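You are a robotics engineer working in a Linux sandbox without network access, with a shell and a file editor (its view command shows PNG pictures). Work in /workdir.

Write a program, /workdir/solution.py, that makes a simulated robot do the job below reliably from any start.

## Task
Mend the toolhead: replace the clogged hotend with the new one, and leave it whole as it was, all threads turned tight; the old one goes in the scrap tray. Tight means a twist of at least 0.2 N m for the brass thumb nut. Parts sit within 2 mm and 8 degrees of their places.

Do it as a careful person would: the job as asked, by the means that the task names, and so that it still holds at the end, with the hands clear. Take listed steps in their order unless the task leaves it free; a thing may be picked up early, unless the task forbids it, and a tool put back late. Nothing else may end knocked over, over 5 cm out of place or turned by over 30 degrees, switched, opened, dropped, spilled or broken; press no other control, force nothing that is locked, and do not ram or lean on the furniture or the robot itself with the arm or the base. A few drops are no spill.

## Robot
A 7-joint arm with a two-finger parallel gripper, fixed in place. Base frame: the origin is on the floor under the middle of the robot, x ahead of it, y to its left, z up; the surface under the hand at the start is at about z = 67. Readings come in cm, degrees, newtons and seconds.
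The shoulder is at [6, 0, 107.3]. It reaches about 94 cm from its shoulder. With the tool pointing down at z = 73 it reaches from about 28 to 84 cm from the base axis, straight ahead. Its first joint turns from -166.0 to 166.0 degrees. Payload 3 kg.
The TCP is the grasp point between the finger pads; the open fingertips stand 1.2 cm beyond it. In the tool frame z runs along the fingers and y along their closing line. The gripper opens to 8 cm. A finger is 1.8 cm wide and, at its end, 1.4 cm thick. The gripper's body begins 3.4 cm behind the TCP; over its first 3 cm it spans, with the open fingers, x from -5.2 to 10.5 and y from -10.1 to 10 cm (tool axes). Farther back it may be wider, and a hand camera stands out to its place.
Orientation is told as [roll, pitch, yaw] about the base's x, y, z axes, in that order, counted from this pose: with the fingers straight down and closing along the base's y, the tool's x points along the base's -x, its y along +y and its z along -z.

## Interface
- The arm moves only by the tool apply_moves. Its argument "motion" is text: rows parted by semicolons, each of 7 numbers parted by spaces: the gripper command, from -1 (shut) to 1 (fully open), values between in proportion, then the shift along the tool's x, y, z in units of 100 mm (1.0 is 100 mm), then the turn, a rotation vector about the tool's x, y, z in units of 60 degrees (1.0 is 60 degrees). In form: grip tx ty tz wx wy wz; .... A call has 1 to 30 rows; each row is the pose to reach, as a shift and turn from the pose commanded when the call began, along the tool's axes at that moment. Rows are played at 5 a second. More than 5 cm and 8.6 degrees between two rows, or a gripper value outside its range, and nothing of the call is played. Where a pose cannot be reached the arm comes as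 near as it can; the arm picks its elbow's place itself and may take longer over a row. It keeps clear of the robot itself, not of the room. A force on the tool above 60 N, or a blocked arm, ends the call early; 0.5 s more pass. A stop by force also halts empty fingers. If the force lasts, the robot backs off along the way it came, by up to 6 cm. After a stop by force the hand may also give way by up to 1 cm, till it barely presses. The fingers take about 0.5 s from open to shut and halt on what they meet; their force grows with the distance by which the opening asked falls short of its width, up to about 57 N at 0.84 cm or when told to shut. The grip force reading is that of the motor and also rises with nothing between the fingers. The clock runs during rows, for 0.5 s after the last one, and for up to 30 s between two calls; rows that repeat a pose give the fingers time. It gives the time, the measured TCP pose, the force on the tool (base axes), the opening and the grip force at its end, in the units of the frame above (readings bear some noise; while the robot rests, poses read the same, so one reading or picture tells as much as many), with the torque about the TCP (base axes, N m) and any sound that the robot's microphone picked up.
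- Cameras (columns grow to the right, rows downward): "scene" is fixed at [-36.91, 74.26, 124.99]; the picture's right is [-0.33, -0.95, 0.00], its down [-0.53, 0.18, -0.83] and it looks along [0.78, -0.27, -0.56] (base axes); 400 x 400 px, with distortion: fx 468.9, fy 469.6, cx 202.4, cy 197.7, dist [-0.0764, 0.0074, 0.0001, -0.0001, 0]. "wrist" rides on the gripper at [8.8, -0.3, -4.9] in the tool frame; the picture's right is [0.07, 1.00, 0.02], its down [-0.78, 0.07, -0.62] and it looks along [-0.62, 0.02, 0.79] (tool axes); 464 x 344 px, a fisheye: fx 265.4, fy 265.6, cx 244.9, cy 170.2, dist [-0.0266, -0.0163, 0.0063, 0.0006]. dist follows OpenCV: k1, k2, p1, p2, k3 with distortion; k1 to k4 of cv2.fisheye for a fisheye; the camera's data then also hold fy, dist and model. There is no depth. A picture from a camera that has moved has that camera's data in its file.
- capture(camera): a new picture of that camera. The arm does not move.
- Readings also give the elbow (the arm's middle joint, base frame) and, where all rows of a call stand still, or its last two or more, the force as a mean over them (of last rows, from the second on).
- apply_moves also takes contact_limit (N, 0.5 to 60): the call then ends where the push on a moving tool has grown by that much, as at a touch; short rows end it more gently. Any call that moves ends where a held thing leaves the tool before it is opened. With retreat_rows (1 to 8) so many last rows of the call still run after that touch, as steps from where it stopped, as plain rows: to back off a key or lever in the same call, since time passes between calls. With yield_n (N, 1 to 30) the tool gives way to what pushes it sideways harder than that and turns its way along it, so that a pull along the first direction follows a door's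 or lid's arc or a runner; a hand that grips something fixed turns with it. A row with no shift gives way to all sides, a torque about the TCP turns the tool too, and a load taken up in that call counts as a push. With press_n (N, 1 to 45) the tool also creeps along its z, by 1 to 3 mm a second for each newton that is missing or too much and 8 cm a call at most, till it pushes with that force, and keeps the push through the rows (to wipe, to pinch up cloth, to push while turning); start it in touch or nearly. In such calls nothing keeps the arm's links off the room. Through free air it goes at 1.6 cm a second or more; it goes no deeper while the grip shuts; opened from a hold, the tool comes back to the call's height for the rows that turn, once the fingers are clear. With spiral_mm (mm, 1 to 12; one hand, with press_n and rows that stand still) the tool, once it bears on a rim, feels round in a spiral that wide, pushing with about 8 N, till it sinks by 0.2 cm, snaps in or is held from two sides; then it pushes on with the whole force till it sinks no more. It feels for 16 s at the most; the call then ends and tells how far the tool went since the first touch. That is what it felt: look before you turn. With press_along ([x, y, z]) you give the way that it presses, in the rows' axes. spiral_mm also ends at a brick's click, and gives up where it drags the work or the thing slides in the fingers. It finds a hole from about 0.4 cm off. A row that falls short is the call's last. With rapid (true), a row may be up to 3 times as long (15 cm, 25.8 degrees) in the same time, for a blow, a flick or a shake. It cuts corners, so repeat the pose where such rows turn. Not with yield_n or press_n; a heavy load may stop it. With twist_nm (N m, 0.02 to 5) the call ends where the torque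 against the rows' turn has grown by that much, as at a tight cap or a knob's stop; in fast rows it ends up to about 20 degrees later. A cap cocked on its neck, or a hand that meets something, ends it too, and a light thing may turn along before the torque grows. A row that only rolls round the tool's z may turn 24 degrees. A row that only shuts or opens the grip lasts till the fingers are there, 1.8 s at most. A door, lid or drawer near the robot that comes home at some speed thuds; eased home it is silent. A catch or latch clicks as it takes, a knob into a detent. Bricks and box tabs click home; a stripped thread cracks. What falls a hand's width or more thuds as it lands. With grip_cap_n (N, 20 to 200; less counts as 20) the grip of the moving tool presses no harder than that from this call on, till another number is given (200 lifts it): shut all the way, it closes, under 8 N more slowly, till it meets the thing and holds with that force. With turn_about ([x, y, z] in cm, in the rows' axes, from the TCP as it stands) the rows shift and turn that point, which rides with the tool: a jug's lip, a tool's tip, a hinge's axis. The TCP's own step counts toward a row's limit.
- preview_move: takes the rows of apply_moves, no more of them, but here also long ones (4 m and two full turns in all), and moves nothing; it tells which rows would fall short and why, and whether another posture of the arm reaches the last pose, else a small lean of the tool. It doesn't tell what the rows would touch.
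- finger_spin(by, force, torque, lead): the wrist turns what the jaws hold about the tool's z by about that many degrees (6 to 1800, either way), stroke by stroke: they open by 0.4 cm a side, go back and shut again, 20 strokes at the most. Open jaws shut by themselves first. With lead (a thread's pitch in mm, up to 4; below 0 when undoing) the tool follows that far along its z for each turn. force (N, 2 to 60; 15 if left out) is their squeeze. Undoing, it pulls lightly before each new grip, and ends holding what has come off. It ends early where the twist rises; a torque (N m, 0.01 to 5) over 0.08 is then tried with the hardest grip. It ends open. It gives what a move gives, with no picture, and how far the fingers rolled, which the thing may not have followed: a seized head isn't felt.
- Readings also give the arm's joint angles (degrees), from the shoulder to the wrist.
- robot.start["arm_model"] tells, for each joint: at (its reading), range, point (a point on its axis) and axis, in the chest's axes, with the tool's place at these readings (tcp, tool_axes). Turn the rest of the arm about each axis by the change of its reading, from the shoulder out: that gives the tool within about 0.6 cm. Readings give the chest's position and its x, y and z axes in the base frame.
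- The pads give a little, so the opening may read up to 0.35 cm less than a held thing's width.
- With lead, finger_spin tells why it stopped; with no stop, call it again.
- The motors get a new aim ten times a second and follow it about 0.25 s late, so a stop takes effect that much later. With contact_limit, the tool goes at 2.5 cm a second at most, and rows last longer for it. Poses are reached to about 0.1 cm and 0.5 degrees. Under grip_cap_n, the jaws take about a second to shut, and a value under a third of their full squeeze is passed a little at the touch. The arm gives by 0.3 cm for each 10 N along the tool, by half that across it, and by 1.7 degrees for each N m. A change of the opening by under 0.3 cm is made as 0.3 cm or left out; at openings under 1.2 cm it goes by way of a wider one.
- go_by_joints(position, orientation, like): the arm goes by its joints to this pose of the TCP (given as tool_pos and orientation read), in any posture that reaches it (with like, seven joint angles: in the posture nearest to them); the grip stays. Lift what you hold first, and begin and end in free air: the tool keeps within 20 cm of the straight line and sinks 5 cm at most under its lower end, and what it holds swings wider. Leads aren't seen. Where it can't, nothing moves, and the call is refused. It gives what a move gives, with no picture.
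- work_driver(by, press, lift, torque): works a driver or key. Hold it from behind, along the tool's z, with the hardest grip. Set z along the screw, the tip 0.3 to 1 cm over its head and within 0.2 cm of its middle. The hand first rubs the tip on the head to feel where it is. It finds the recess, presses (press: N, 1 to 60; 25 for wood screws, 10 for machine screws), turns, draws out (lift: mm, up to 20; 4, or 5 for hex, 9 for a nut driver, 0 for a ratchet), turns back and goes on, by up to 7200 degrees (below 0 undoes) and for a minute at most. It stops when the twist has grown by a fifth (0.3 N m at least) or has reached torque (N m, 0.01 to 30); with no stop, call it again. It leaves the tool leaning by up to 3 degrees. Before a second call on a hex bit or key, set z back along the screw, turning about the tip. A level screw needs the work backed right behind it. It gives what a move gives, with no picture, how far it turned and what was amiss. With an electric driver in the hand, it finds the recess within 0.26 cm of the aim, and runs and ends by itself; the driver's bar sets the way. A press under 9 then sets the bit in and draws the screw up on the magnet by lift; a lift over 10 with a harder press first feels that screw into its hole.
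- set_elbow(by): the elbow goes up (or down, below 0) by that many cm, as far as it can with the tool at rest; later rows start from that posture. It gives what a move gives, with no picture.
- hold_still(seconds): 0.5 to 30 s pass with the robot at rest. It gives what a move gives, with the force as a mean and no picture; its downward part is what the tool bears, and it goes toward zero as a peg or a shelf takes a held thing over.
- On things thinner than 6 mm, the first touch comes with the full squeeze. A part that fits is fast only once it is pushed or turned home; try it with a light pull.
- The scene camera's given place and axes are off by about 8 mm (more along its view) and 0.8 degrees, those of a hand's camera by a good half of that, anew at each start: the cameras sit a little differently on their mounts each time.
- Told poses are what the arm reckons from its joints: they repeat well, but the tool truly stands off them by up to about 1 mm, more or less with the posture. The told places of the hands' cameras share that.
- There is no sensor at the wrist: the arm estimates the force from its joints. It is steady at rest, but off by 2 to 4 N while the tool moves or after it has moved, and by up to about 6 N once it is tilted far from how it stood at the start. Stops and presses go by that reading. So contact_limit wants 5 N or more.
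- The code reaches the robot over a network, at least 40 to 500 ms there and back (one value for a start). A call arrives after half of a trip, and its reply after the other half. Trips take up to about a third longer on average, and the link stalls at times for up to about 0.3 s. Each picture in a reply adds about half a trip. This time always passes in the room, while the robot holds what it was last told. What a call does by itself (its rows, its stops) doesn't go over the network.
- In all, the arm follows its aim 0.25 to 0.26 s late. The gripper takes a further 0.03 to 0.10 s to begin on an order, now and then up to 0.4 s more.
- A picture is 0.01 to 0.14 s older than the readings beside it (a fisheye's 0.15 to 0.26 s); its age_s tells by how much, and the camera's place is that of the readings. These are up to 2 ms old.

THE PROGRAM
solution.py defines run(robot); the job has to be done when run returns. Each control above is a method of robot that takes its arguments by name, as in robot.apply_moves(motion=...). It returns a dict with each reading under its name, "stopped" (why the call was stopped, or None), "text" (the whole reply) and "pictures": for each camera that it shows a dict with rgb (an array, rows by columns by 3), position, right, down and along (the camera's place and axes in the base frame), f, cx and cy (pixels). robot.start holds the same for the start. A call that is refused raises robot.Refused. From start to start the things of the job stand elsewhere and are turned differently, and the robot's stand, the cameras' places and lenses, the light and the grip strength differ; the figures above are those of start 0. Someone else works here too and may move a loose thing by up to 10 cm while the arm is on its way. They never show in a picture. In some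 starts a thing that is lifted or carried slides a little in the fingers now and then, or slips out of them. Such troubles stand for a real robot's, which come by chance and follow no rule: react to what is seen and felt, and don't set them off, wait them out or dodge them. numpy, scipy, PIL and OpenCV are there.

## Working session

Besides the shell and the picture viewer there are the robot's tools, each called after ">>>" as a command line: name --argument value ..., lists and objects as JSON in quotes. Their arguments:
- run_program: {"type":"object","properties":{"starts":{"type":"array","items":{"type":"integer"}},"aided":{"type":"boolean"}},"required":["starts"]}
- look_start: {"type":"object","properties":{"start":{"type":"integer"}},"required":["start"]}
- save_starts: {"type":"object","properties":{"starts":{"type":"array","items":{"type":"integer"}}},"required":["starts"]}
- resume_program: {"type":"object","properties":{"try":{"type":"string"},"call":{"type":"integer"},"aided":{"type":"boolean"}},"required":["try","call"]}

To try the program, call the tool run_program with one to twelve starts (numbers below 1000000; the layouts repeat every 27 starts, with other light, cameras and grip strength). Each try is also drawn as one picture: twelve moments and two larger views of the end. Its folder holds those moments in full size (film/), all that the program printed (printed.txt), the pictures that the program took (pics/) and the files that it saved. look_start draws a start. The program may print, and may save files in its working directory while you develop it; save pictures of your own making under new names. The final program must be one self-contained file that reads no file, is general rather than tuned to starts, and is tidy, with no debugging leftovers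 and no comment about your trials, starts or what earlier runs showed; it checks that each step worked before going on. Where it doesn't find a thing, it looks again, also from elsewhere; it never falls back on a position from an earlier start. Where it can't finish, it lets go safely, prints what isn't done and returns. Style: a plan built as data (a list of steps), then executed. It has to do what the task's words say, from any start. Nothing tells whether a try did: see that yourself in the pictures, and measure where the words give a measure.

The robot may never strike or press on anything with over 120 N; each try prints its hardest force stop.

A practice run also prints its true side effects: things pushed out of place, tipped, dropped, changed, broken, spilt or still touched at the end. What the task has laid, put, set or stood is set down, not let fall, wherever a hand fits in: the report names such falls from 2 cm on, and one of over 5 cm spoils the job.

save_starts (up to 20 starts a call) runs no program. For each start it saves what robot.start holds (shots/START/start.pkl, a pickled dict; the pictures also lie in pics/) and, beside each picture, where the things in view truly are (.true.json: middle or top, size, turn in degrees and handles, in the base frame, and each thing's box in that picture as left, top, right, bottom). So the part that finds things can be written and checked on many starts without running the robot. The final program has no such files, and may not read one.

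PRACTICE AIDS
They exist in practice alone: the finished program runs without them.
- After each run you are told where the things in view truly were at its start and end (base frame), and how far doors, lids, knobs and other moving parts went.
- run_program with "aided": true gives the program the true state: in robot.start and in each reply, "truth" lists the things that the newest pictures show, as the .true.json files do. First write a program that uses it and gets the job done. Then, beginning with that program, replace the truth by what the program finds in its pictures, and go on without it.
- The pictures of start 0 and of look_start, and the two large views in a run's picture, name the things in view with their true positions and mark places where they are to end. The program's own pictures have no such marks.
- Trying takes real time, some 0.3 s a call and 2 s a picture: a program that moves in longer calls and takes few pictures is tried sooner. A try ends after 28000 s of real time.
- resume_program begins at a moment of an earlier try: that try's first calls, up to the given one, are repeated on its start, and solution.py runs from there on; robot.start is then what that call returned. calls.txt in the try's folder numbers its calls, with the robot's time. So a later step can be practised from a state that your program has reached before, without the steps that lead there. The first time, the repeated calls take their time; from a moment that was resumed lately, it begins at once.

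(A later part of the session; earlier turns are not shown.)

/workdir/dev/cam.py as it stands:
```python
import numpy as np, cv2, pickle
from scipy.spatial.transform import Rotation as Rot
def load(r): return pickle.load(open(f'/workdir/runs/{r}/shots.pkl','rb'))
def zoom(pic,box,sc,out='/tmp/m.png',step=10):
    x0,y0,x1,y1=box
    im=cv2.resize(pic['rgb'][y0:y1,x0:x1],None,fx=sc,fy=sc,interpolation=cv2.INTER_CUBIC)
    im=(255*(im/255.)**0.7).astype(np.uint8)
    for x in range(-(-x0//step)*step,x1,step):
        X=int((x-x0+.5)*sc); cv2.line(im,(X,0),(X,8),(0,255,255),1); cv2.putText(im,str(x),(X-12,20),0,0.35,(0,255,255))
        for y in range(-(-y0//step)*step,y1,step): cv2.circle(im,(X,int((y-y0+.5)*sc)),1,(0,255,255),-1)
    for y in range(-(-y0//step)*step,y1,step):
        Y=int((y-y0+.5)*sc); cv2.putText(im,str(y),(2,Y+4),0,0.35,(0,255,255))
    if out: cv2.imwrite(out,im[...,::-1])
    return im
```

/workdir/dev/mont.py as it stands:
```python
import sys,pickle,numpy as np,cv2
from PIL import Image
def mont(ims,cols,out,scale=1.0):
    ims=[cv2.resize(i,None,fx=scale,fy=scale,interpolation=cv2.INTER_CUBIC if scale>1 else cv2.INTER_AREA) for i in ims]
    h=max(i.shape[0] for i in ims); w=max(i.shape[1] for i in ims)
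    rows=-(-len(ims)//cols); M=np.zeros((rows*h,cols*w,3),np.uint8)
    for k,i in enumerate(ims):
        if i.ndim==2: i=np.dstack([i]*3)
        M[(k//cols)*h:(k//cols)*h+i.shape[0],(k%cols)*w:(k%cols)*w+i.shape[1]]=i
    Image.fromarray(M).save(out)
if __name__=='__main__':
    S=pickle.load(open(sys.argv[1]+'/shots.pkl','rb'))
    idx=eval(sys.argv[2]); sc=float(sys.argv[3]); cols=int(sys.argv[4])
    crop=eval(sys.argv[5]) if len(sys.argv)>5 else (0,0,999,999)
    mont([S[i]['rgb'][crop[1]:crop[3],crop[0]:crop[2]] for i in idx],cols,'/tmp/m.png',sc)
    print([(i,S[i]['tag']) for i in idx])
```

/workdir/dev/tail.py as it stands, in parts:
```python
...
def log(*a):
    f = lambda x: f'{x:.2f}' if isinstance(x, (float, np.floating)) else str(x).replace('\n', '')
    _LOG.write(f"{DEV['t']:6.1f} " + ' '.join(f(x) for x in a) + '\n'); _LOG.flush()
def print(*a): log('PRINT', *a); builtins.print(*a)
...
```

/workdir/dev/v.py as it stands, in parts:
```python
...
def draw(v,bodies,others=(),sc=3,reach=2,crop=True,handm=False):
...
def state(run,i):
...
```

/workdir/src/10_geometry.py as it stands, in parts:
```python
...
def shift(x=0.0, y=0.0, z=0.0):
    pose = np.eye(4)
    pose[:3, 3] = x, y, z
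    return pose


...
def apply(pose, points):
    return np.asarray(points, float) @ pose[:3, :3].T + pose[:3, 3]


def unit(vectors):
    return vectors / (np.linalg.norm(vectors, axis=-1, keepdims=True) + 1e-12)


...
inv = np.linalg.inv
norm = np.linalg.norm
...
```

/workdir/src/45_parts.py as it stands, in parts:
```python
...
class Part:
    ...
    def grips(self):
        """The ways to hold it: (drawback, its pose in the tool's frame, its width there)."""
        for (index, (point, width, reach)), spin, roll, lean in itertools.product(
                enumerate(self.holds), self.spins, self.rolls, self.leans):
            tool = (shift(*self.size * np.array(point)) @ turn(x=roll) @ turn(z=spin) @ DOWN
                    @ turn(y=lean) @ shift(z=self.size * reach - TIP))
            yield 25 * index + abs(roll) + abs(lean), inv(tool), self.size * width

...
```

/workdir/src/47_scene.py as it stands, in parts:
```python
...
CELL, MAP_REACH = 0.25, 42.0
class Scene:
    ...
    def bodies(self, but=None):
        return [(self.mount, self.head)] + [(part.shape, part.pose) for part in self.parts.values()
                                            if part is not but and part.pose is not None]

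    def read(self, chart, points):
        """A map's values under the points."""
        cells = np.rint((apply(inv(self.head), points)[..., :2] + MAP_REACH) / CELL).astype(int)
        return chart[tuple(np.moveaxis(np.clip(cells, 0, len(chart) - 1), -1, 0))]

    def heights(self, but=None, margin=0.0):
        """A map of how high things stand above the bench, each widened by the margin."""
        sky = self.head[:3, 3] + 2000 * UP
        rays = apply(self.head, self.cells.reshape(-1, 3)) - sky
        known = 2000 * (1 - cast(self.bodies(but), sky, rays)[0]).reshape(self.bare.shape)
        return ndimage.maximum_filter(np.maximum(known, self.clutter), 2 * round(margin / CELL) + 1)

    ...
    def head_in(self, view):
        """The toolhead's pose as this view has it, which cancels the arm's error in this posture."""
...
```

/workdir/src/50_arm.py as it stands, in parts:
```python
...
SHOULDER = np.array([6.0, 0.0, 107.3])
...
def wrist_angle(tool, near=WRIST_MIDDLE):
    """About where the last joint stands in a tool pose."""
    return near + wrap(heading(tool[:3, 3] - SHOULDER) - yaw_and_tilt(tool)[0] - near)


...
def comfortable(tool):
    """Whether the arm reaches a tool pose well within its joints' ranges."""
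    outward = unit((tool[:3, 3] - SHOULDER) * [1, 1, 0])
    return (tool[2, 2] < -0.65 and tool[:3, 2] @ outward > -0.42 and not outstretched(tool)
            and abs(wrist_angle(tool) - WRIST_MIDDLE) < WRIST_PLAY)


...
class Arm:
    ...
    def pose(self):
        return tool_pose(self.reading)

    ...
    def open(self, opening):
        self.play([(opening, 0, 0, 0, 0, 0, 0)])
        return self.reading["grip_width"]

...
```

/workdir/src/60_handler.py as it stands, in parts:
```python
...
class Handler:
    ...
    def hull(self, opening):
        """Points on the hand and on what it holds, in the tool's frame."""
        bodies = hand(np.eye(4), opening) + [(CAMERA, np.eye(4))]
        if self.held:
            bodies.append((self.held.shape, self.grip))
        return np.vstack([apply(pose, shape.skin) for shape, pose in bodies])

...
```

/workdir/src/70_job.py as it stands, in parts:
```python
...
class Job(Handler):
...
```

View /tmp/m.png

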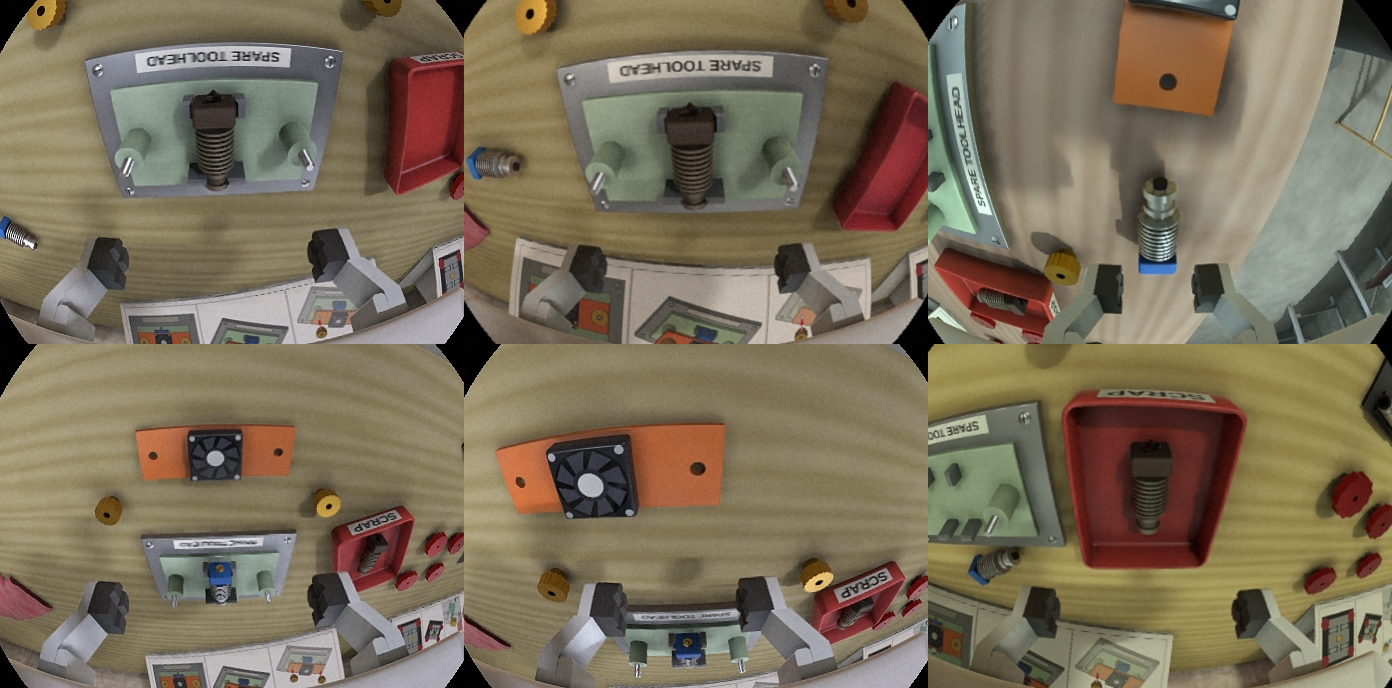

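```bash
cd /workdir && python - <<'E'
exec(open('/workdir/dev/v.py').read())
v,sc=state('029_start4',28)
class R: start=dict(tool_pos=[0,0,0],orientation=[0,0,0],grip_width=8)
J=Job(R); J.scene=sc; part=sc.parts['new hotend']; H=inv(sc.head)
print((H@part.pose).round(2), apply(H,SHOULDER))
hs=sc.heights(but=part,margin=CELL); out=[]
for d,grip,w in part.grips():
    tool=part.pose@inv(grip)
    for short in (0,.4,.6):
        pts=apply(tool@shift(z=-short),J.hull(w+.6)); s=sc.read(hs,pts)+sc.bench-pts[:,2]; k=s.argmax()
        outward, fingers = (tool[:3, 3] - SHOULDER) * [1, 1, 0], tool[:3, 2]
        wrist = tool[:3, 3] - 20.7 * fingers - 8.8 * unit(outward - fingers * (fingers @ outward))
        out.append((round(s.max(),2),d,short,comfortable(tool),round(norm(wrist-SHOULDER),1),round(wrist_angle(tool)),apply(H,pts[k]),J.hull(w+.6)[k]))
for o in sorted(out,key=lambda o:o[0]+o[1]*.02)[:8]: print(o)
print()
for o in sorted([o for o in out if o[3]],key=lambda o:o[0]+o[1]*.002)[:8]: print(o)
mont([draw(v,[(part.shape,part.pose)],sc.bodies(part),sc=2,crop=False)],1,'/tmp/m.png')
E
grep -E "reach|short" runs/029_start*/log.txt | cut -c1-330 | head; awk '{print $1,$2,$3,$4,$5,$6,$7,$8,$9}' runs/029_start2/log.txt | head -3
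```

```text
[[-0.41 -0.91 -0.01  7.68]
 [ 0.91 -0.41  0.02  0.47]
 [-0.02 -0.    1.    0.9 ]
 [ 0.    0.    0.    1.  ]] [-63.39 -34.63  37.22]
(np.float64(-0.32), 10, 0.6, False, np.float64(75.6), -88, array([9.86, 2.21, 0.32]), array([-0.71, -2.76,  1.25]))
(np.float64(-0.32), 10, 0.6, False, np.float64(75.6), 92, array([9.86, 2.21, 0.32]), array([0.71, 2.76, 1.25]))
(np.float64(-0.0), 0, 0.6, False, np.float64(72.1), -88, array([5.44, 0.51, 0.79]), array([-0.95,  2.03,  1.25]))
(np.float64(-0.0), 0, 0.6, False, np.float64(72.1), 92, array([5.44, 0.51, 0.79]), array([ 0.95, -2.03,  1.25]))
(np.float64(-0.12), 10, 0.4, False, np.float64(75.6), -88, array([9.83, 2.19, 0.12]), array([-0.71, -2.76,  1.25]))
(np.float64(-0.12), 10, 0.4, False, np.float64(75.6), 92, array([9.83, 2.19, 0.12]), array([0.71, 2.76, 1.25]))
(np.float64(0.2), 0, 0.4, False, np.float64(72.1), -88, array([5.44, 0.51, 0.59]), array([-0.95,  2.03,  1.25]))
(np.float64(0.2), 0, 0.4, False, np.float64(72.1), 92, array([5.44, 0.51, 0.59]), array([ 0.95, -2.03,  1.25]))

(np.float64(0.47), 10, 0.6, np.True_, np.float64(69.0), -88, array([4.93, 0.01, 0.32]), array([-0.71,  2.76,  1.25]))
(np.float64(0.47), 10, 0.6, np.True_, np.float64(69.0), 92, array([4.93, 0.01, 0.32]), array([ 0.71, -2.76,  1.25]))
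(np.float64(0.45), 35, 0.6, np.True_, np.float64(69.0), -88, array([ 5.21, -0.62,  0.33]), array([-0.71,  2.76,  1.25]))
(np.float64(0.45), 35, 0.6, np.True_, np.float64(69.0), 92, array([ 5.21, -0.62,  0.33]), array([ 0.71, -2.76,  1.25]))
(np.float64(0.48), 47, 0.6, np.True_, np.float64(69.1), -89, array([ 5.59, -1.46,  0.3 ]), array([0.24, 2.76, 1.25]))
(np.float64(0.48), 47, 0.6, np.True_, np.float64(69.1), 91, array([ 5.59, -1.46,  0.3 ]), array([-0.24, -2.76,  1.25]))
(np.float64(0.58), 22, 0.6, np.True_, np.float64(69.1), -89, array([ 5.52, -1.25,  0.2 ]), array([0.71, 2.76, 1.25]))
(np.float64(0.58), 22, 0.6, np.True_, np.float64(69.1), 91, array([ 5.52, -1.25,  0.2 ]), array([-0.71, -2.76,  1.25]))
0.0 ===== find the toolhead    
0.9 . 1 apply [-12.16 41.56 94.6 ] 0.0
4.5 . 2 go_by [-0.92 49.53 94.57] 98.1 [
```

View /tmp/m.png

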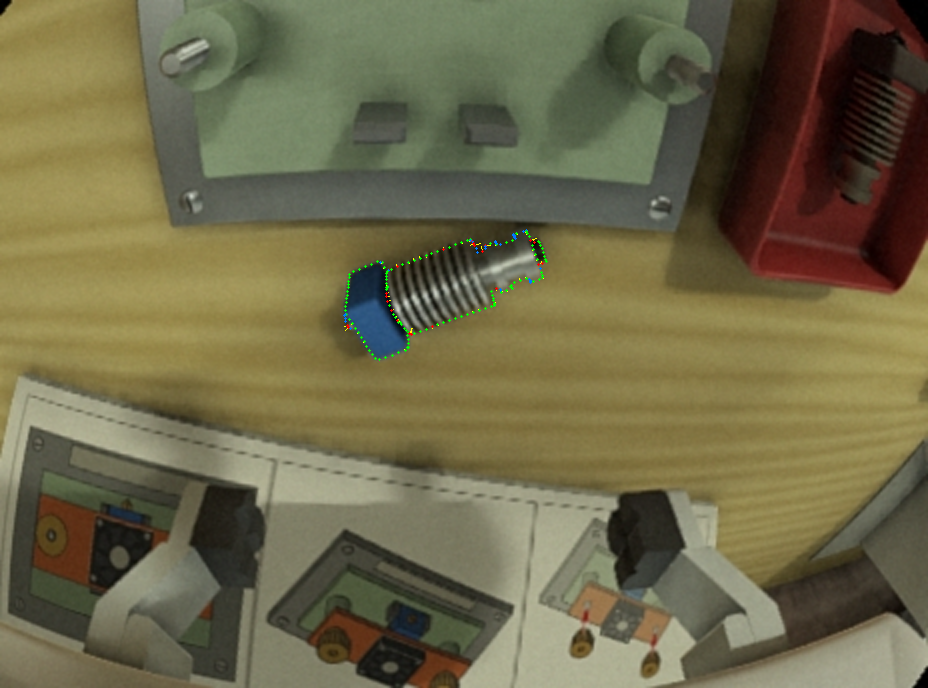

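```bash
cd /workdir && head -32 runs/029_start2/log.txt | cut -c1-150; python dev/mont.py runs/029_start2 "[0,1,2,3,4,5]" 1 3
```

```text
   0.0 ===== find the toolhead
   0.9     . 1 apply [-12.16  41.56  94.6 ] 0.0 [0. 0.] F [0.0, 0.0, 0.0] T -0.01 w 8.00 0.00 [ 80  -6  34 145   5  40 110]  
   4.5     . 2 go_by [-0.92 49.53 94.57] 98.1 [ 0.1 10.2] F [-0.2, 0.5, 1.0] T 0.14 w 8.00 0.00 [101   7  -3 128   0  55   0]  
   5.9     . 3 hold_ [-0.94 49.52 94.59] 98.0 [ 0.1 10.1] F [-0.3, 0.5, 1.0] T 0.14 w 8.00 0.20 [101   7  -3 128   0  55   0]  
   5.9 shot 0
   8.6     . 5 go_by [23.07 47.   94.6 ] 70.0 [ 0.2 10.2] F [-1.4, 0.7, 2.7] T 0.02 w 8.00 0.10 [ 69   7   1 128   0  55   0]  
   9.9     . 6 hold_ [23.06 47.   94.61] 70.1 [ 0.1 10.2] F [-1.4, 0.7, 2.7] T 0.01 w 8.00 0.10 [ 69   7   1 128   0  55   0]  
   9.9 shot 1
  12.8     . 8 go_by [-0.98 49.45 94.59] 98.2 [ 0.1 10.2] F [0.8, 1.4, 1.5] T 0.16 w 8.00 0.00 [103   7  -5 128   1  55  -1]  
  14.1     . 9 hold_ [-0.96 49.46 94.58] 98.1 [ 0.2 10.2] F [0.7, 1.3, 1.5] T 0.16 w 8.00 0.00 [103   7  -5 128   1  55  -1]  
  14.1 shot 2
  17.5     . 11 go_by [43.21 33.42 94.56] 41.8 [-0.2 10. ] F [0.6, 0.2, 0.9] T 0.08 w 8.00 0.10 [ 42   7   0 128   0  55   0]  
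  18.8     . 12 hold_ [43.16 33.44 94.6 ] 41.9 [-0.3 10. ] F [0.1, 0.8, 0.3] T 0.06 w 8.00 0.00 [ 42   7   0 128   0  55   0]  
  18.8 shot 3
  22.3     . 14 go_by [-0.94 49.52 94.57] 98.2 [ 0.  10.3] F [-1.1, 1.6, 0.5] T -0.05 w 8.00 0.10 [102   7  -4 128   1  56  -1]  
  23.6     . 15 hold_ [-0.93 49.52 94.57] 98.1 [ 0.1 10.2] F [-0.9, 1.6, 0.4] T -0.06 w 8.00 0.20 [102   7  -4 128   1  56  -1]  
  23.6 shot 4
  25.6     . 17 go_by [-0.12 43.55 94.57] 98.1 [-0. 10.] F [-0.9, 0.7, 1.0] T 0.10 w 8.00 0.00 [102  -2  -4 140   0  52   0]  
  27.0     . 18 hold_ [-0.13 43.58 94.58] 98.1 [-0.  10.1] F [-1.1, 0.9, 0.8] T 0.14 w 8.00 0.00 [102  -2  -4 140   0  53   0]  
  27.0 shot 5
  28.6     . 20 go_by [-0.13 43.58 94.58] 98.1 [-0.  10.1] F [-1.0, 0.8, 1.0] T 0.14 w 8.00 0.00 [102  -2  -4 140   0  53   0]  
  30.0     . 21 hold_ [-0.13 43.58 94.58] 98.1 [-0.  10.1] F [-1.0, 0.8, 0.9] T 0.15 w 8.00 0.00 [102  -2  -4 140   0  53   0]  
  30.0 shot 6
  31.6     . 23 go_by [-0.13 43.58 94.58] 98.1 [-0.  10.1] F [-1.0, 0.8, 0.9] T 0.14 w 8.00 0.10 [102  -2  -4 140   0  53   0]  
  33.0     . 24 hold_ [-0.13 43.58 94.58] 98.1 [-0.  10.1] F [-1.0, 0.8, 0.9] T 0.13 w 8.00 0.00 [102  -2  -4 140   0  53   0]  
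  33.0 shot 7
  35.8     . 26 go_by [10.52 43.74 94.59] 84.2 [ 0.  10.2] F [-0.4, 1.2, 0.7] T 0.22 w 8.00 0.00 [ 93  -2  -9 140   0  53   0]  
  37.2     . 27 hold_ [10.51 43.74 94.59] 84.2 [ 0.  10.2] F [-0.4, 1.3, 0.8] T 0.23 w 8.00 0.00 [ 93  -2  -9 140   0  53   0]  
  37.2 shot 8
  39.9     . 29 go_by [30.57 36.47 94.56] 56.0 [ 0.2 10.1] F [0.1, 1.0, 0.3] T 0.23 w 8.00 0.00 [ 56  -2   0 140   0  53   0]  
  41.3     . 30 hold_ [30.56 36.48 94.56] 56.1 [ 0.1 10. ] F [-0.3, 0.4, 0.5] T 0.33 w 8.00 0.10 [ 56  -2   0 140   0  52   0]  
  41.3 shot 9
[(0, '5.9'), (1, '9.9'), (2, '14.1'), (3, '18.8'), (4, '23.6'), (5, '27.0')]
```

View /tmp/m.png

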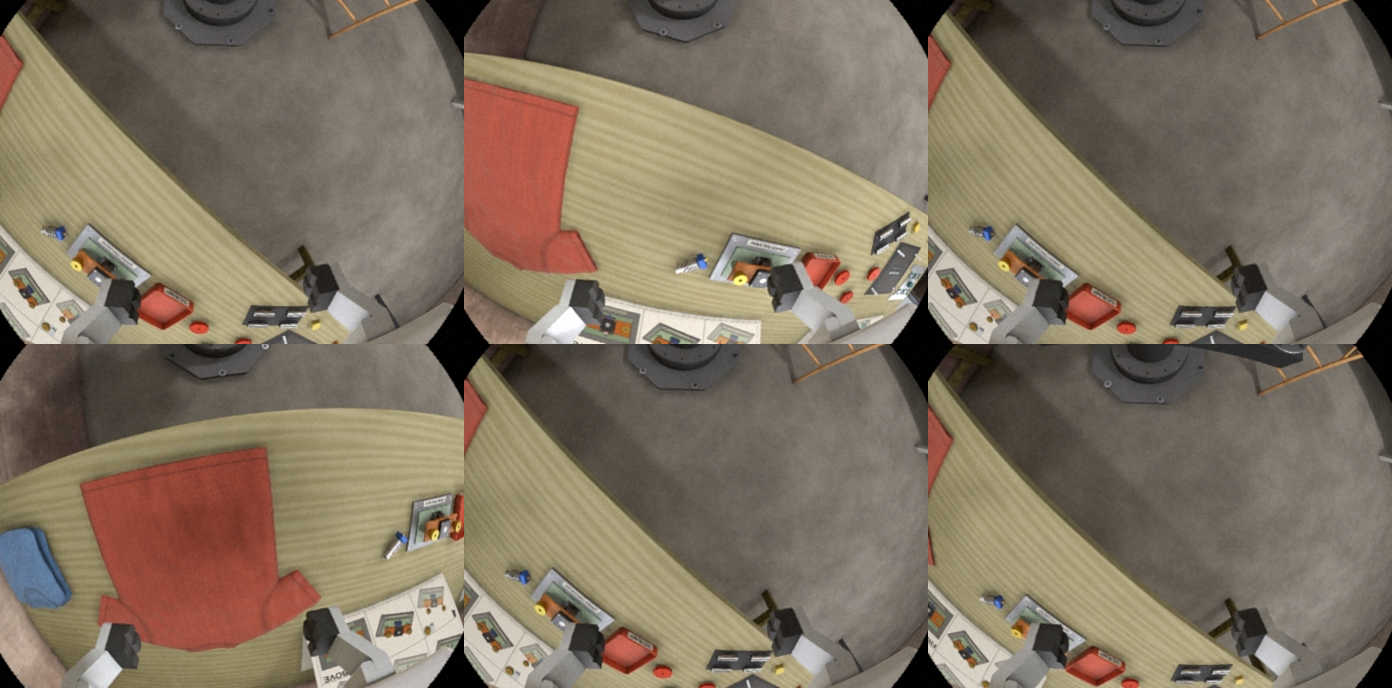

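```bash
cd /workdir && cat > dev/st.sh <<'E'
#!/bin/bash
# st.sh RUN pattern
for d in $(ls -d /workdir/runs/$1_start* | sort -t t -k3 -n); do grep -E "$2" $d/log.txt | sed "s/^/${d##*start}: /" | cut -c1-${3:-200}; done
E
chmod +x dev/st.sh; dev/st.sh 029 " insert | sits " ; python - <<'E'
import glob,re
for d in sorted(glob.glob('/workdir/runs/029_*')):
    L=open(d+'/log.txt').read().split('\n'); last=None; F=None
    for i,l in enumerate(L):
        if ' stroke ' in l: last=l; Fl=re.search(r' w (\S+) (\S+)',L[i-1]).groups()
        if ' tight ' in l and 'PRINT' not in l:
            a=eval(last[last.index('[('):]); b=eval(l[l.index('[('):]); F=re.search(r' w (\S+) (\S+)',L[i-1]).groups()
            v=l[l.index('[')+1:l.index(']')].split()
            print(d[-2:],'light',Fl,'hard',F,'turn',[int(x[1]-y[1]) for x,y in zip(a,b)],l.split()[2:4],' '.join(str(round(float(x)*100)) for x in v))
E
```

```text
1:  399.0 insert new hotend (0, 0) [0.11 0.03 0.02]
1:  403.9 sits new hotend True [ 0.1   0.09 -0.23] 3.94
1:  429.6 insert shroud (0, 0) [-0.02  0.04  0.01]
1:  434.5 sits shroud True [-0.    0.04  0.01] 0.46
1:  459.5 insert right nut (0, 0) [-0.04  0.02  0.01]
1:  607.1 insert left nut (0, 0) [-0.01  0.    0.3 ]
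3:  443.5 insert new hotend (0, 0) [-0.01 -0.04  0.08]
3:  448.3 sits new hotend True [-0.05 -0.03 -0.21] 5.18
3:  478.6 insert shroud (0, 0) [ 0.08 -0.01  0.04]
3:  483.4 sits shroud True [ 0.03 -0.02 -0.  ] 0.34
3:  512.2 insert right nut (0, 0) [ 0.02 -0.02 -0.06]
3:  648.4 insert left nut (0, 0) [-0.09 -0.01  0.19]
6:  455.4 insert new hotend (0, 0) [0.04 0.03 0.01]
6:  461.0 sits new hotend True [ 0.    0.02 -0.24] 4.87
6:  509.4 insert shroud (0, 0) [0.04 0.07 0.01]
6:  514.9 sits shroud True [0.05 0.03 0.01] 0.24
6:  545.9 insert right nut (0, 0) [-0.   -0.04  0.09]
6:  715.4 insert left nut (0, 0) [ 0.02 -0.02 -0.01]
7:  298.6 insert new hotend (0, 0) [0.06 0.05 0.03]
7:  303.1 sits new hotend True [-0.04 -0.01 -0.1 ] 5.99
7:  327.8 insert shroud (0, 0) [-0.02  0.06  0.03]
7:  332.2 sits shroud True [-0.04  0.06  0.02] 0.25
7:  357.3 insert right nut (0, 0) [-0.03  0.01 -0.13]
7:  479.4 insert left nut (0, 0) [ 0.02 -0.07 -0.09]
9:  394.2 insert new hotend (0, 0) [0.07 0.03 0.16]
9:  398.9 sits new hotend True [ 0.12  0.08 -0.14] 4.74
9:  425.2 insert shroud (0, 0) [0.07 0.05 0.03]
9:  429.8 sits shroud True [0.06 0.03 0.01] 0.50
9:  455.5 insert right nut (0, 0) [ 0.08 -0.06  0.2 ]
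9:  620.0 insert left nut (0, 0) [ 0.01 -0.09  0.07]
11:  366.9 insert new hotend (0, 0) [-0.    0.03  0.05]
11:  371.5 sits new hotend True [0.02 0.05 0.04] 2.28
11:  405.4 insert shroud (0, 0) [0.1  0.   0.02]
11:  409.6 sits shroud True [ 0.05 -0.03  0.01] 0.61
11:  434.2 insert right nut (0, 0) [-0.03  0.03 -0.09]
11:  582.1 insert left nut (0, 0) [ 0.02 -0.04 -0.09]
17:  403.8 insert new hotend (0, 0) [ 0.05  0.   -0.02]
22:  356.2 insert new hotend (0, 0) [ 0.05 -0.01  0.11]
22:  360.7 sits new hotend True [ 0.04  0.01 -0.18] 4.72
22:  389.1 insert shroud (0, 0) [0.04 0.07 0.07]
22:  393.8 sits shroud True [0.06 0.05 0.04] 0.07
22:  421.3 insert right nut (0, 0) [ 0.07 -0.03 -0.13]
22:  565.3 insert left nut (0, 0) [ 0.08 -0.1  -0.06]
24:  409.0 insert new hotend (0, 0) [ 0.04 -0.01  0.11]
24:  414.4 sits new hotend True [ 0.   -0.02 -0.21] 5.12
24:  447.4 insert shroud (0, 0) [0.03 0.08 0.02]
24:  453.4 sits shroud True [ 0.04  0.04 -0.04] 0.29
24:  484.0 insert right nut (0, 0) [ 0.03  0.04 -0.1 ]
24:  639.7 insert left nut (0, 0) [ 0.03 -0.05 -0.13]
t1 light ('2.31', '34.90') hard ('2.28', '57.90') turn [0, 9] ['0.11', '0.48'] 7 22 23 47 46 50 36 26 26 26 12 1 13 14 27 59 36 20 37 9 9 -11 0 5
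t1 light ('2.35', '34.00') hard ('2.32', '58.20') turn [-351, 0] ['0.04', '0.49'] 18 7 3 0 -2 21 43 40 42 48 43 49 35 19 6 10 -1 12 39 42 50 51 46 33
11 light ('2.09', '26.20') hard ('2.05', '44.80') turn [0, 11] ['0.07', '0.35'] 13 22 14 39 36 31 25 18 10 8 7 2 10 16 26 35 24 32 17 11 17 7 19 13
11 light ('2.05', '38.80') hard ('2.05', '45.10') turn [4, 0] ['0.05', '0.41'] 7 20 34 39 40 43 39 15 16 34 30 26 32 41 34 28 33 36 29 11 13 16 14 20
22 light ('2.59', '30.80') hard ('2.56', '51.20') turn [0, 8] ['-0.10', '0.44'] 24 24 17 10 11 26 43 45 44 22 41 35 25 20 8 -14 -6 6 37 43 38 32 15 16
22 light ('2.56', '27.90') hard ('2.53', '50.80') turn [3, 0] ['-0.13', '0.56'] 37 26 31 49 56 59 54
24 light ('2.47', '31.60') hard ('2.41', '54.50') turn [0, 6] ['0.06', '0.59'] 35 55 27 21 17 10 11 25 43 72 63
24 light ('2.44', '32.50') hard ('2.41', '53.70') turn [5, 0] ['0.02', '0.58'] 19 10 40 41 45 60 71
t3 light ('2.52', '55.20') hard ('2.48', '61.50') turn [0, 1] ['-0.09', '0.74'] 72 33 38 45 81 98
t3 light ('2.50', '52.10') hard ('2.52', '60.50') turn [-16, 0] ['-0.01', '0.59'] 82 51 45
t6 light ('2.15', '35.40') hard ('2.11', '47.60') turn [0, 3] ['-0.04', '0.28'] 26 32 23 25 20 20 11 14 29 34 23 14 15 8 14 12 2 9 25 24 20 25 31 22
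t6 light ('2.15', '35.60') hard ('2.11', '48.10') turn [3, 0] ['-0.05', '0.46'] 28 19 12 5 -9 3 18 28 54 46 36 31 29 14 10 -4 10 13 32 39 45 33 30 14
t7 light ('2.11', '33.40') hard ('2.08', '59.30') turn [0, 8] ['0.04', '0.58'] 50 55 47 64 63
t7 light ('2.13', '34.80') hard ('2.11', '58.90') turn [1, 0] ['-0.01', '0.59'] 54 64 59
t9 light ('2.50', '32.70') hard ('2.50', '33.70') turn [0, 3] ['0.10', '0.51'] 34 35 43 30 41 33 44 26 20 -7 22 25 63 47 45 39 34 41 40 17 19 32 47 58
t9 light ('2.50', '32.60') hard ('2.50', '33.90') turn [2, 0] ['0.15', '0.49'] 16 18 47 46 56 43 12 28 9 13 19 29 44 46 34 26 30 31 26 13 -7 16 41 54
```

```bash
cd /workdir && awk '/tighten the left/,/PRINT/' runs/029_start3/log.txt | grep -vE "shot|head_in" | cut -c1-175 | sed -n '20,34p'; python - <<'E'
exec(open('/workdir/dev/v.py').read())
import re
ims=[]
for s in (1,3,6,7,22,24):
    r=f'029_start{s}'; t=open(f'runs/{r}/log.txt').read(); i=int(re.findall(r'shot (\d+)',t[:t.index('sits new')])[-1])
    v,sc=state(r,i); part=sc.parts['new hotend']; pose=sc.head_in(v)@part.seat
    ims.append(draw(v,[(part.shape,pose)],sc.bodies(part),sc=4,reach=3))
mont(ims,6,'/tmp/m.png')
E
```

```text
 708.0     . 399 apply [-0.09  5.3   6.97] -39.8 [0.2 0. ] F [-1.4, -3.9, -1.3] T 0.05 w 2.50 36.60 [ 74  50  11  85 -12  46  82]  stops so far: 1, the hardest at 85 N
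 708.0 stroke [0.1, -0.31, 0.05] [(77.7, -5.0), (77.6, -51.0)]
 713.8     . 400 apply [-0.1   5.31  6.98] -39.7 [0.2 0.1] F [-1.0, -4.3, -1.4] T -0.12 w 2.50 36.60 [ 74  50  12  85 -13  46  83]  stops so far: 1, the hardest at 85 N
 713.8 stroke [0.09, -0.15, -0.12] [(77.7, 115.0), (77.6, -51.0)]
 720.2     . 401 apply [-0.11  5.32  6.95] -38.4 [0.2 0.2] F [-0.6, 0.5, -1.4] T -0.21 w 2.50 36.40 [ 73  50  14  85 -14  46  82] stopped in row 22: the torque grew by the amo
 721.2     . 402 apply [-0.11  5.33  6.95] -37.7 [0.2 0.2] F [-1.5, 0.2, -0.9] T 0.00 w 3.29 0.00 [ 72  50  14  85 -14  46  81]  stops so far: 1, the hardest at 85 N
 722.1     . 403 apply [-0.09  5.32  7.05] -37.7 [0.2 0.2] F [-1.0, -0.1, -1.3] T -0.06 w 3.29 0.10 [ 72  50  14  85 -14  46  81]  stops so far: 1, the hardest at 85 N
 722.9     . 404 apply [0.05 5.26 7.04] -38.8 [0.2 0.2] F [-0.7, 0.1, -0.7] T -0.07 w 3.29 0.00 [ 73  50  14  85 -14  47  82]  stops so far: 1, the hardest at 85 N
 723.8     . 405 apply [0.05 5.28 7.06] -38.7 [0.2 0.2] F [-0.7, -0.2, -0.8] T -0.07 w 3.29 0.00 [ 73  50  14  85 -14  47  82]  stops so far: 1, the hardest at 85 N
 725.0     . 406 apply [0.02 5.34 7.03] -38.7 [ 0.  -0.3] F [-0.2, 0.2, -1.6] T 0.05 w 4.10 0.20 [ 73  50  13  85 -14  47  82]  stops so far: 1, the hardest at 85 N
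 726.5     . 407 hold_ [0.02 5.34 7.03] -38.7 [ 0.  -0.3] F [0.0, 0.4, -1.6] T 0.07 w 4.10 0.10 [ 73  50  13  85 -14  47  82]  stops so far: 1, the hardest at 85 N
 726.5 gap left nut 0.06 0.68 [(77.6, -124.0), (77.6, -51.0)]
 733.7     . 409 apply [0.04 5.23 6.97] -37.4 [ 0.  -0.1] F [1.2, -2.5, 0.7] T 0.94 w 2.50 52.10 [ 73  50  13  85 -14  47  80]  stops so far: 1, the hardest at 85 N
 733.7 stroke [-0.09, -0.12, 0.94] [(77.6, -152.0), (77.6, -51.0)]
 738.4     . 410 apply [0.03 5.28 7.  ] -163.4 [0.1 0.1] F [1.2, 0.6, -0.3] T -0.42 w 2.48 54.60 [  48   63   48   82  -52   58 -136] stopped in row 14: the torque grew by the
```

View /tmp/m.png

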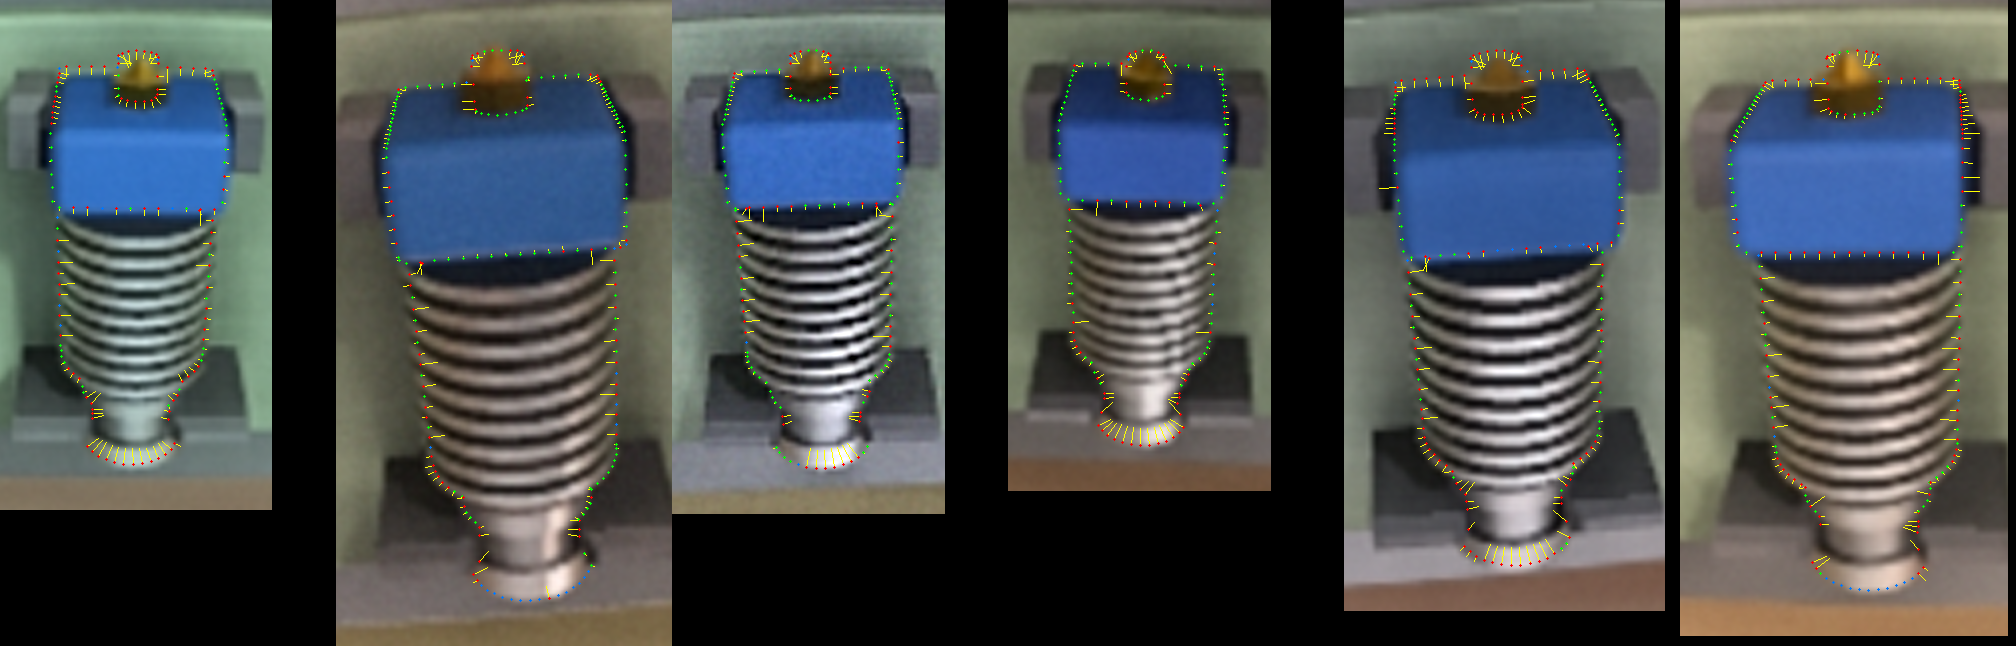

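```bash
cd /workdir && awk '/tighten the left/,/PRINT/' runs/029_start3/log.txt | grep -vE "shot|head_in" | cut -c1-135 | sed -n '34,60p'; dev/st.sh 029 " stroke | gap | after " | grep -E "^(3|7):" | cut -c1-100 | awk '{printf "%s %s %s %s %s %s %s | ", $3,$6,$7,$8,$9,$10,$11} /after/{print ""}'
```

```text
 738.4     . 410 apply [0.03 5.28 7.  ] -163.4 [0.1 0.1] F [1.2, 0.6, -0.3] T -0.42 w 2.48 54.60 [  48   63   48   82  -52   58 -136] s
 739.8     . 411 apply [0.03 5.28 7.  ] -162.3 [ 0.1 -0. ] F [-0.2, 1.4, -1.3] T -0.05 w 3.31 0.00 [  48   63   48   82  -52   58 -137]
 740.7     . 412 apply [0.03 5.28 7.  ] -162.3 [ 0.1 -0. ] F [-0.1, 1.2, -1.1] T -0.07 w 3.31 0.00 [  48   63   48   82  -52   58 -137]
 744.5     . 413 apply [0.01 5.31 7.11] 81.7 [-0.1 -0.1] F [-0.3, 0.0, -1.2] T -0.01 w 3.31 0.00 [ 58  55  33  84 -34  51 -28]  stops s
 745.3     . 414 apply [0.01 5.3  7.09] 81.9 [-0.1 -0.1] F [-0.3, 0.1, -1.2] T -0.01 w 3.31 0.00 [ 58  55  33  84 -35  51 -28]  stops s
 746.2     . 415 apply [0.02 5.28 7.08] 78.8 [-0.  -0.1] F [-0.4, 1.6, -2.0] T 0.01 w 3.31 0.10 [ 59  55  32  84 -34  51 -25]  stops so
 747.2     . 416 apply [-0.02  5.34  7.07] 75.7 [-0.  -0.1] F [-1.1, 1.1, -1.8] T 0.05 w 3.31 0.00 [ 59  55  32  84 -33  51 -22]  stops
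 748.0     . 417 apply [-0.06  5.35  7.04] 72.8 [-0.  -0.1] F [-1.3, 0.9, -1.6] T 0.12 w 3.31 0.00 [ 59  55  31  84 -33  51 -20]  stops
 748.9     . 418 apply [-0.06  5.37  7.05] 69.8 [-0.  -0.1] F [-1.4, 1.0, -1.4] T -0.01 w 3.31 0.10 [ 60  55  31  84 -32  51 -17]  stop
 749.7     . 419 apply [-0.03  5.31  7.04] 66.6 [-0.  -0.1] F [-1.7, 0.0, -1.7] T -0.06 w 3.31 0.10 [ 60  54  30  84 -32  50 -14]  stop
 750.5     . 420 apply [0.   5.28 7.04] 63.7 [-0.  -0.1] F [-0.7, 0.3, -2.3] T -0.10 w 3.31 0.00 [ 60  54  30  84 -31  50 -12]  stops s
 751.4     . 421 apply [0.   5.28 7.04] 60.6 [-0.  -0.1] F [-0.6, 0.3, -0.5] T -0.01 w 3.31 0.10 [ 61  54  29  84 -31  50  -9]  stops s
 752.2     . 422 apply [-0.02  5.31  7.04] 57.8 [-0.  -0.1] F [-0.3, 0.7, -0.8] T -0.08 w 3.31 0.20 [ 61  54  29  84 -30  50  -6]  stop
 753.3     . 423 apply [0.01 5.31 7.05] 57.8 [-0.  -0.1] F [0.4, 0.6, 0.1] T 0.40 w 2.54 61.30 [ 61  54  29  84 -30  50  -6]  stops so 
 754.1     . 424 apply [0.01 5.32 7.05] 56.0 [ 0.  -0.1] F [0.7, 0.9, 0.8] T 0.81 w 2.54 61.00 [ 61  54  28  84 -30  50  -4]  stops so 
 755.0     . 425 apply [0.01 5.32 7.05] 52.8 [0. 0.] F [0.1, 1.0, -0.8] T 0.50 w 2.54 61.00 [ 62  54  28  84 -29  50  -2]  stops so far
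 755.8     . 426 apply [0.01 5.32 7.04] 49.7 [0. 0.] F [-0.2, 0.1, -0.9] T 0.44 w 2.52 60.50 [ 62  54  27  84 -29  50   1]  stops so fa
 755.8 tight -0.01 0.59 [0.82 0.51 0.45] [(77.6, -136.0), (77.6, -51.0)]
 756.9     . 427 apply [0.01 5.32 7.04] 48.9 [0.  0.1] F [-1.0, -0.1, -2.0] T -0.08 w 3.31 0.00 [ 62  54  27  84 -29  50   2]  stops so
 758.1     . 428 apply [-0.    5.32 10.05] 48.9 [0. 0.] F [-0.8, -1.9, -1.0] T -0.22 w 3.31 0.10 [ 62  50  28  85 -28  52   2]  stops s
 758.1 after [(77.6, -137.0), (77.6, -51.0)]
 758.1 PRINT The left nut is tightened to about 0.59 N m.
. [-4.16 0.32 3.28] -169.4 [11.2 42.9] | gap 0.75 0.32 [(73.1, -61.0), (78.2, -41.0)] | stroke -0.03] [(73.1, -61.0), (78.2, 79.0)]  | stroke -0.03] [(73.1, -61.0), (78.1, -161.0)]  | stroke -0.07] [(73.1, -61.0), (78.0, -41.0)]  | stroke -0.05] [(73.1, -61.0), (77.9, 79.0)]  | stroke 0.01] [(73.1, -61.0), (77.9, -161.0)]  | stroke -0.17] [(73.1, -61.0), (77.8, -42.0)]  | stroke 0.04] [(73.1, -61.0), (77.7, 78.0)]  | stroke -0.01] [(73.1, -61.0), (77.7, -161.0)]  | gap 0.09 0.34 [(73.1, -61.0), (77.6, -32.0)] | stroke 0.58] [(73.1, -61.0), (77.6, -50.0)]  | after (77.6, -51.0)]     | 
gap 0.70 0.71 [(78.2, -127.0), (77.6, -51.0)] | stroke -0.02] [(78.2, -7.0), (77.6, -51.0)]  | stroke -0.07] [(78.1, 113.0), (77.6, -51.0)]  | stroke -0.06] [(78.0, -126.0), (77.6, -51.0)]  | stroke -0.07] [(77.9, -6.0), (77.6, -51.0)]  | stroke -0.13] [(77.9, 115.0), (77.6, -51.0)]  | stroke 0.04] [(77.8, -125.0), (77.6, -51.0)]  | stroke 0.05] [(77.7, -5.0), (77.6, -51.0)]  | stroke -0.12] [(77.7, 115.0), (77.6, -51.0)]  | gap 0.06 0.68 [(77.6, -124.0), (77.6, -51.0)] | stroke 0.94] [(77.6, -152.0), (77.6, -51.0)]  | after (77.6, -51.0)]     | 
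gap 0.44 0.88 [(67.8, -31.0), (72.0, -44.0)] | stroke 0.08] [(67.8, -31.0), (72.0, 76.0)]  | stroke 0.26] [(67.8, -31.0), (71.9, -164.0)]  | stroke 0.09] [(67.8, -31.0), (71.9, -43.0)]  | stroke 0.02] [(67.8, -31.0), (71.8, 77.0)]  | stroke 0.04] [(67.8, -31.0), (71.7, -162.0)]  | stroke -0.06] [(67.8, -31.0), (71.7, -42.0)]  | stroke 0.18] [(67.8, -31.0), (71.6, 79.0)]  | gap 0.02 0.77 [(67.8, -31.0), (71.6, 79.0)] | stroke 0.38] [(67.8, -31.0), (71.6, 55.0)]  | stroke 0.44] [(67.8, -31.0), (71.6, 53.0)]  | after (71.6, 45.0)]     | 
gap 0.47 0.90 [(72.0, -129.0), (71.6, 45.0)] | stroke 0.03] [(72.0, -8.0), (71.6, 45.0)]  | stroke 0.05] [(71.9, 113.0), (71.6, 45.0)]  | stroke 0.0] [(71.9, -126.0), (71.6, 45.0)]  | stroke 0.16] [(71.8, -5.0), (71.6, 45.0)]  | stroke 0.04] [(71.7, 115.0), (71.6, 45.0)]  | stroke 0.06] [(71.7, -124.0), (71.6, 45.0)]  | stroke 0.08] [(71.6, -4.0), (71.6, 45.0)]  | gap 0.05 0.85 [(71.6, -24.0), (71.6, 45.0)] | stroke 0.34] [(71.6, -46.0), (71.6, 45.0)]  | stroke 0.35] [(71.6, -47.0), (71.6, 45.0)]  | after (71.6, 45.0)]     | 
```

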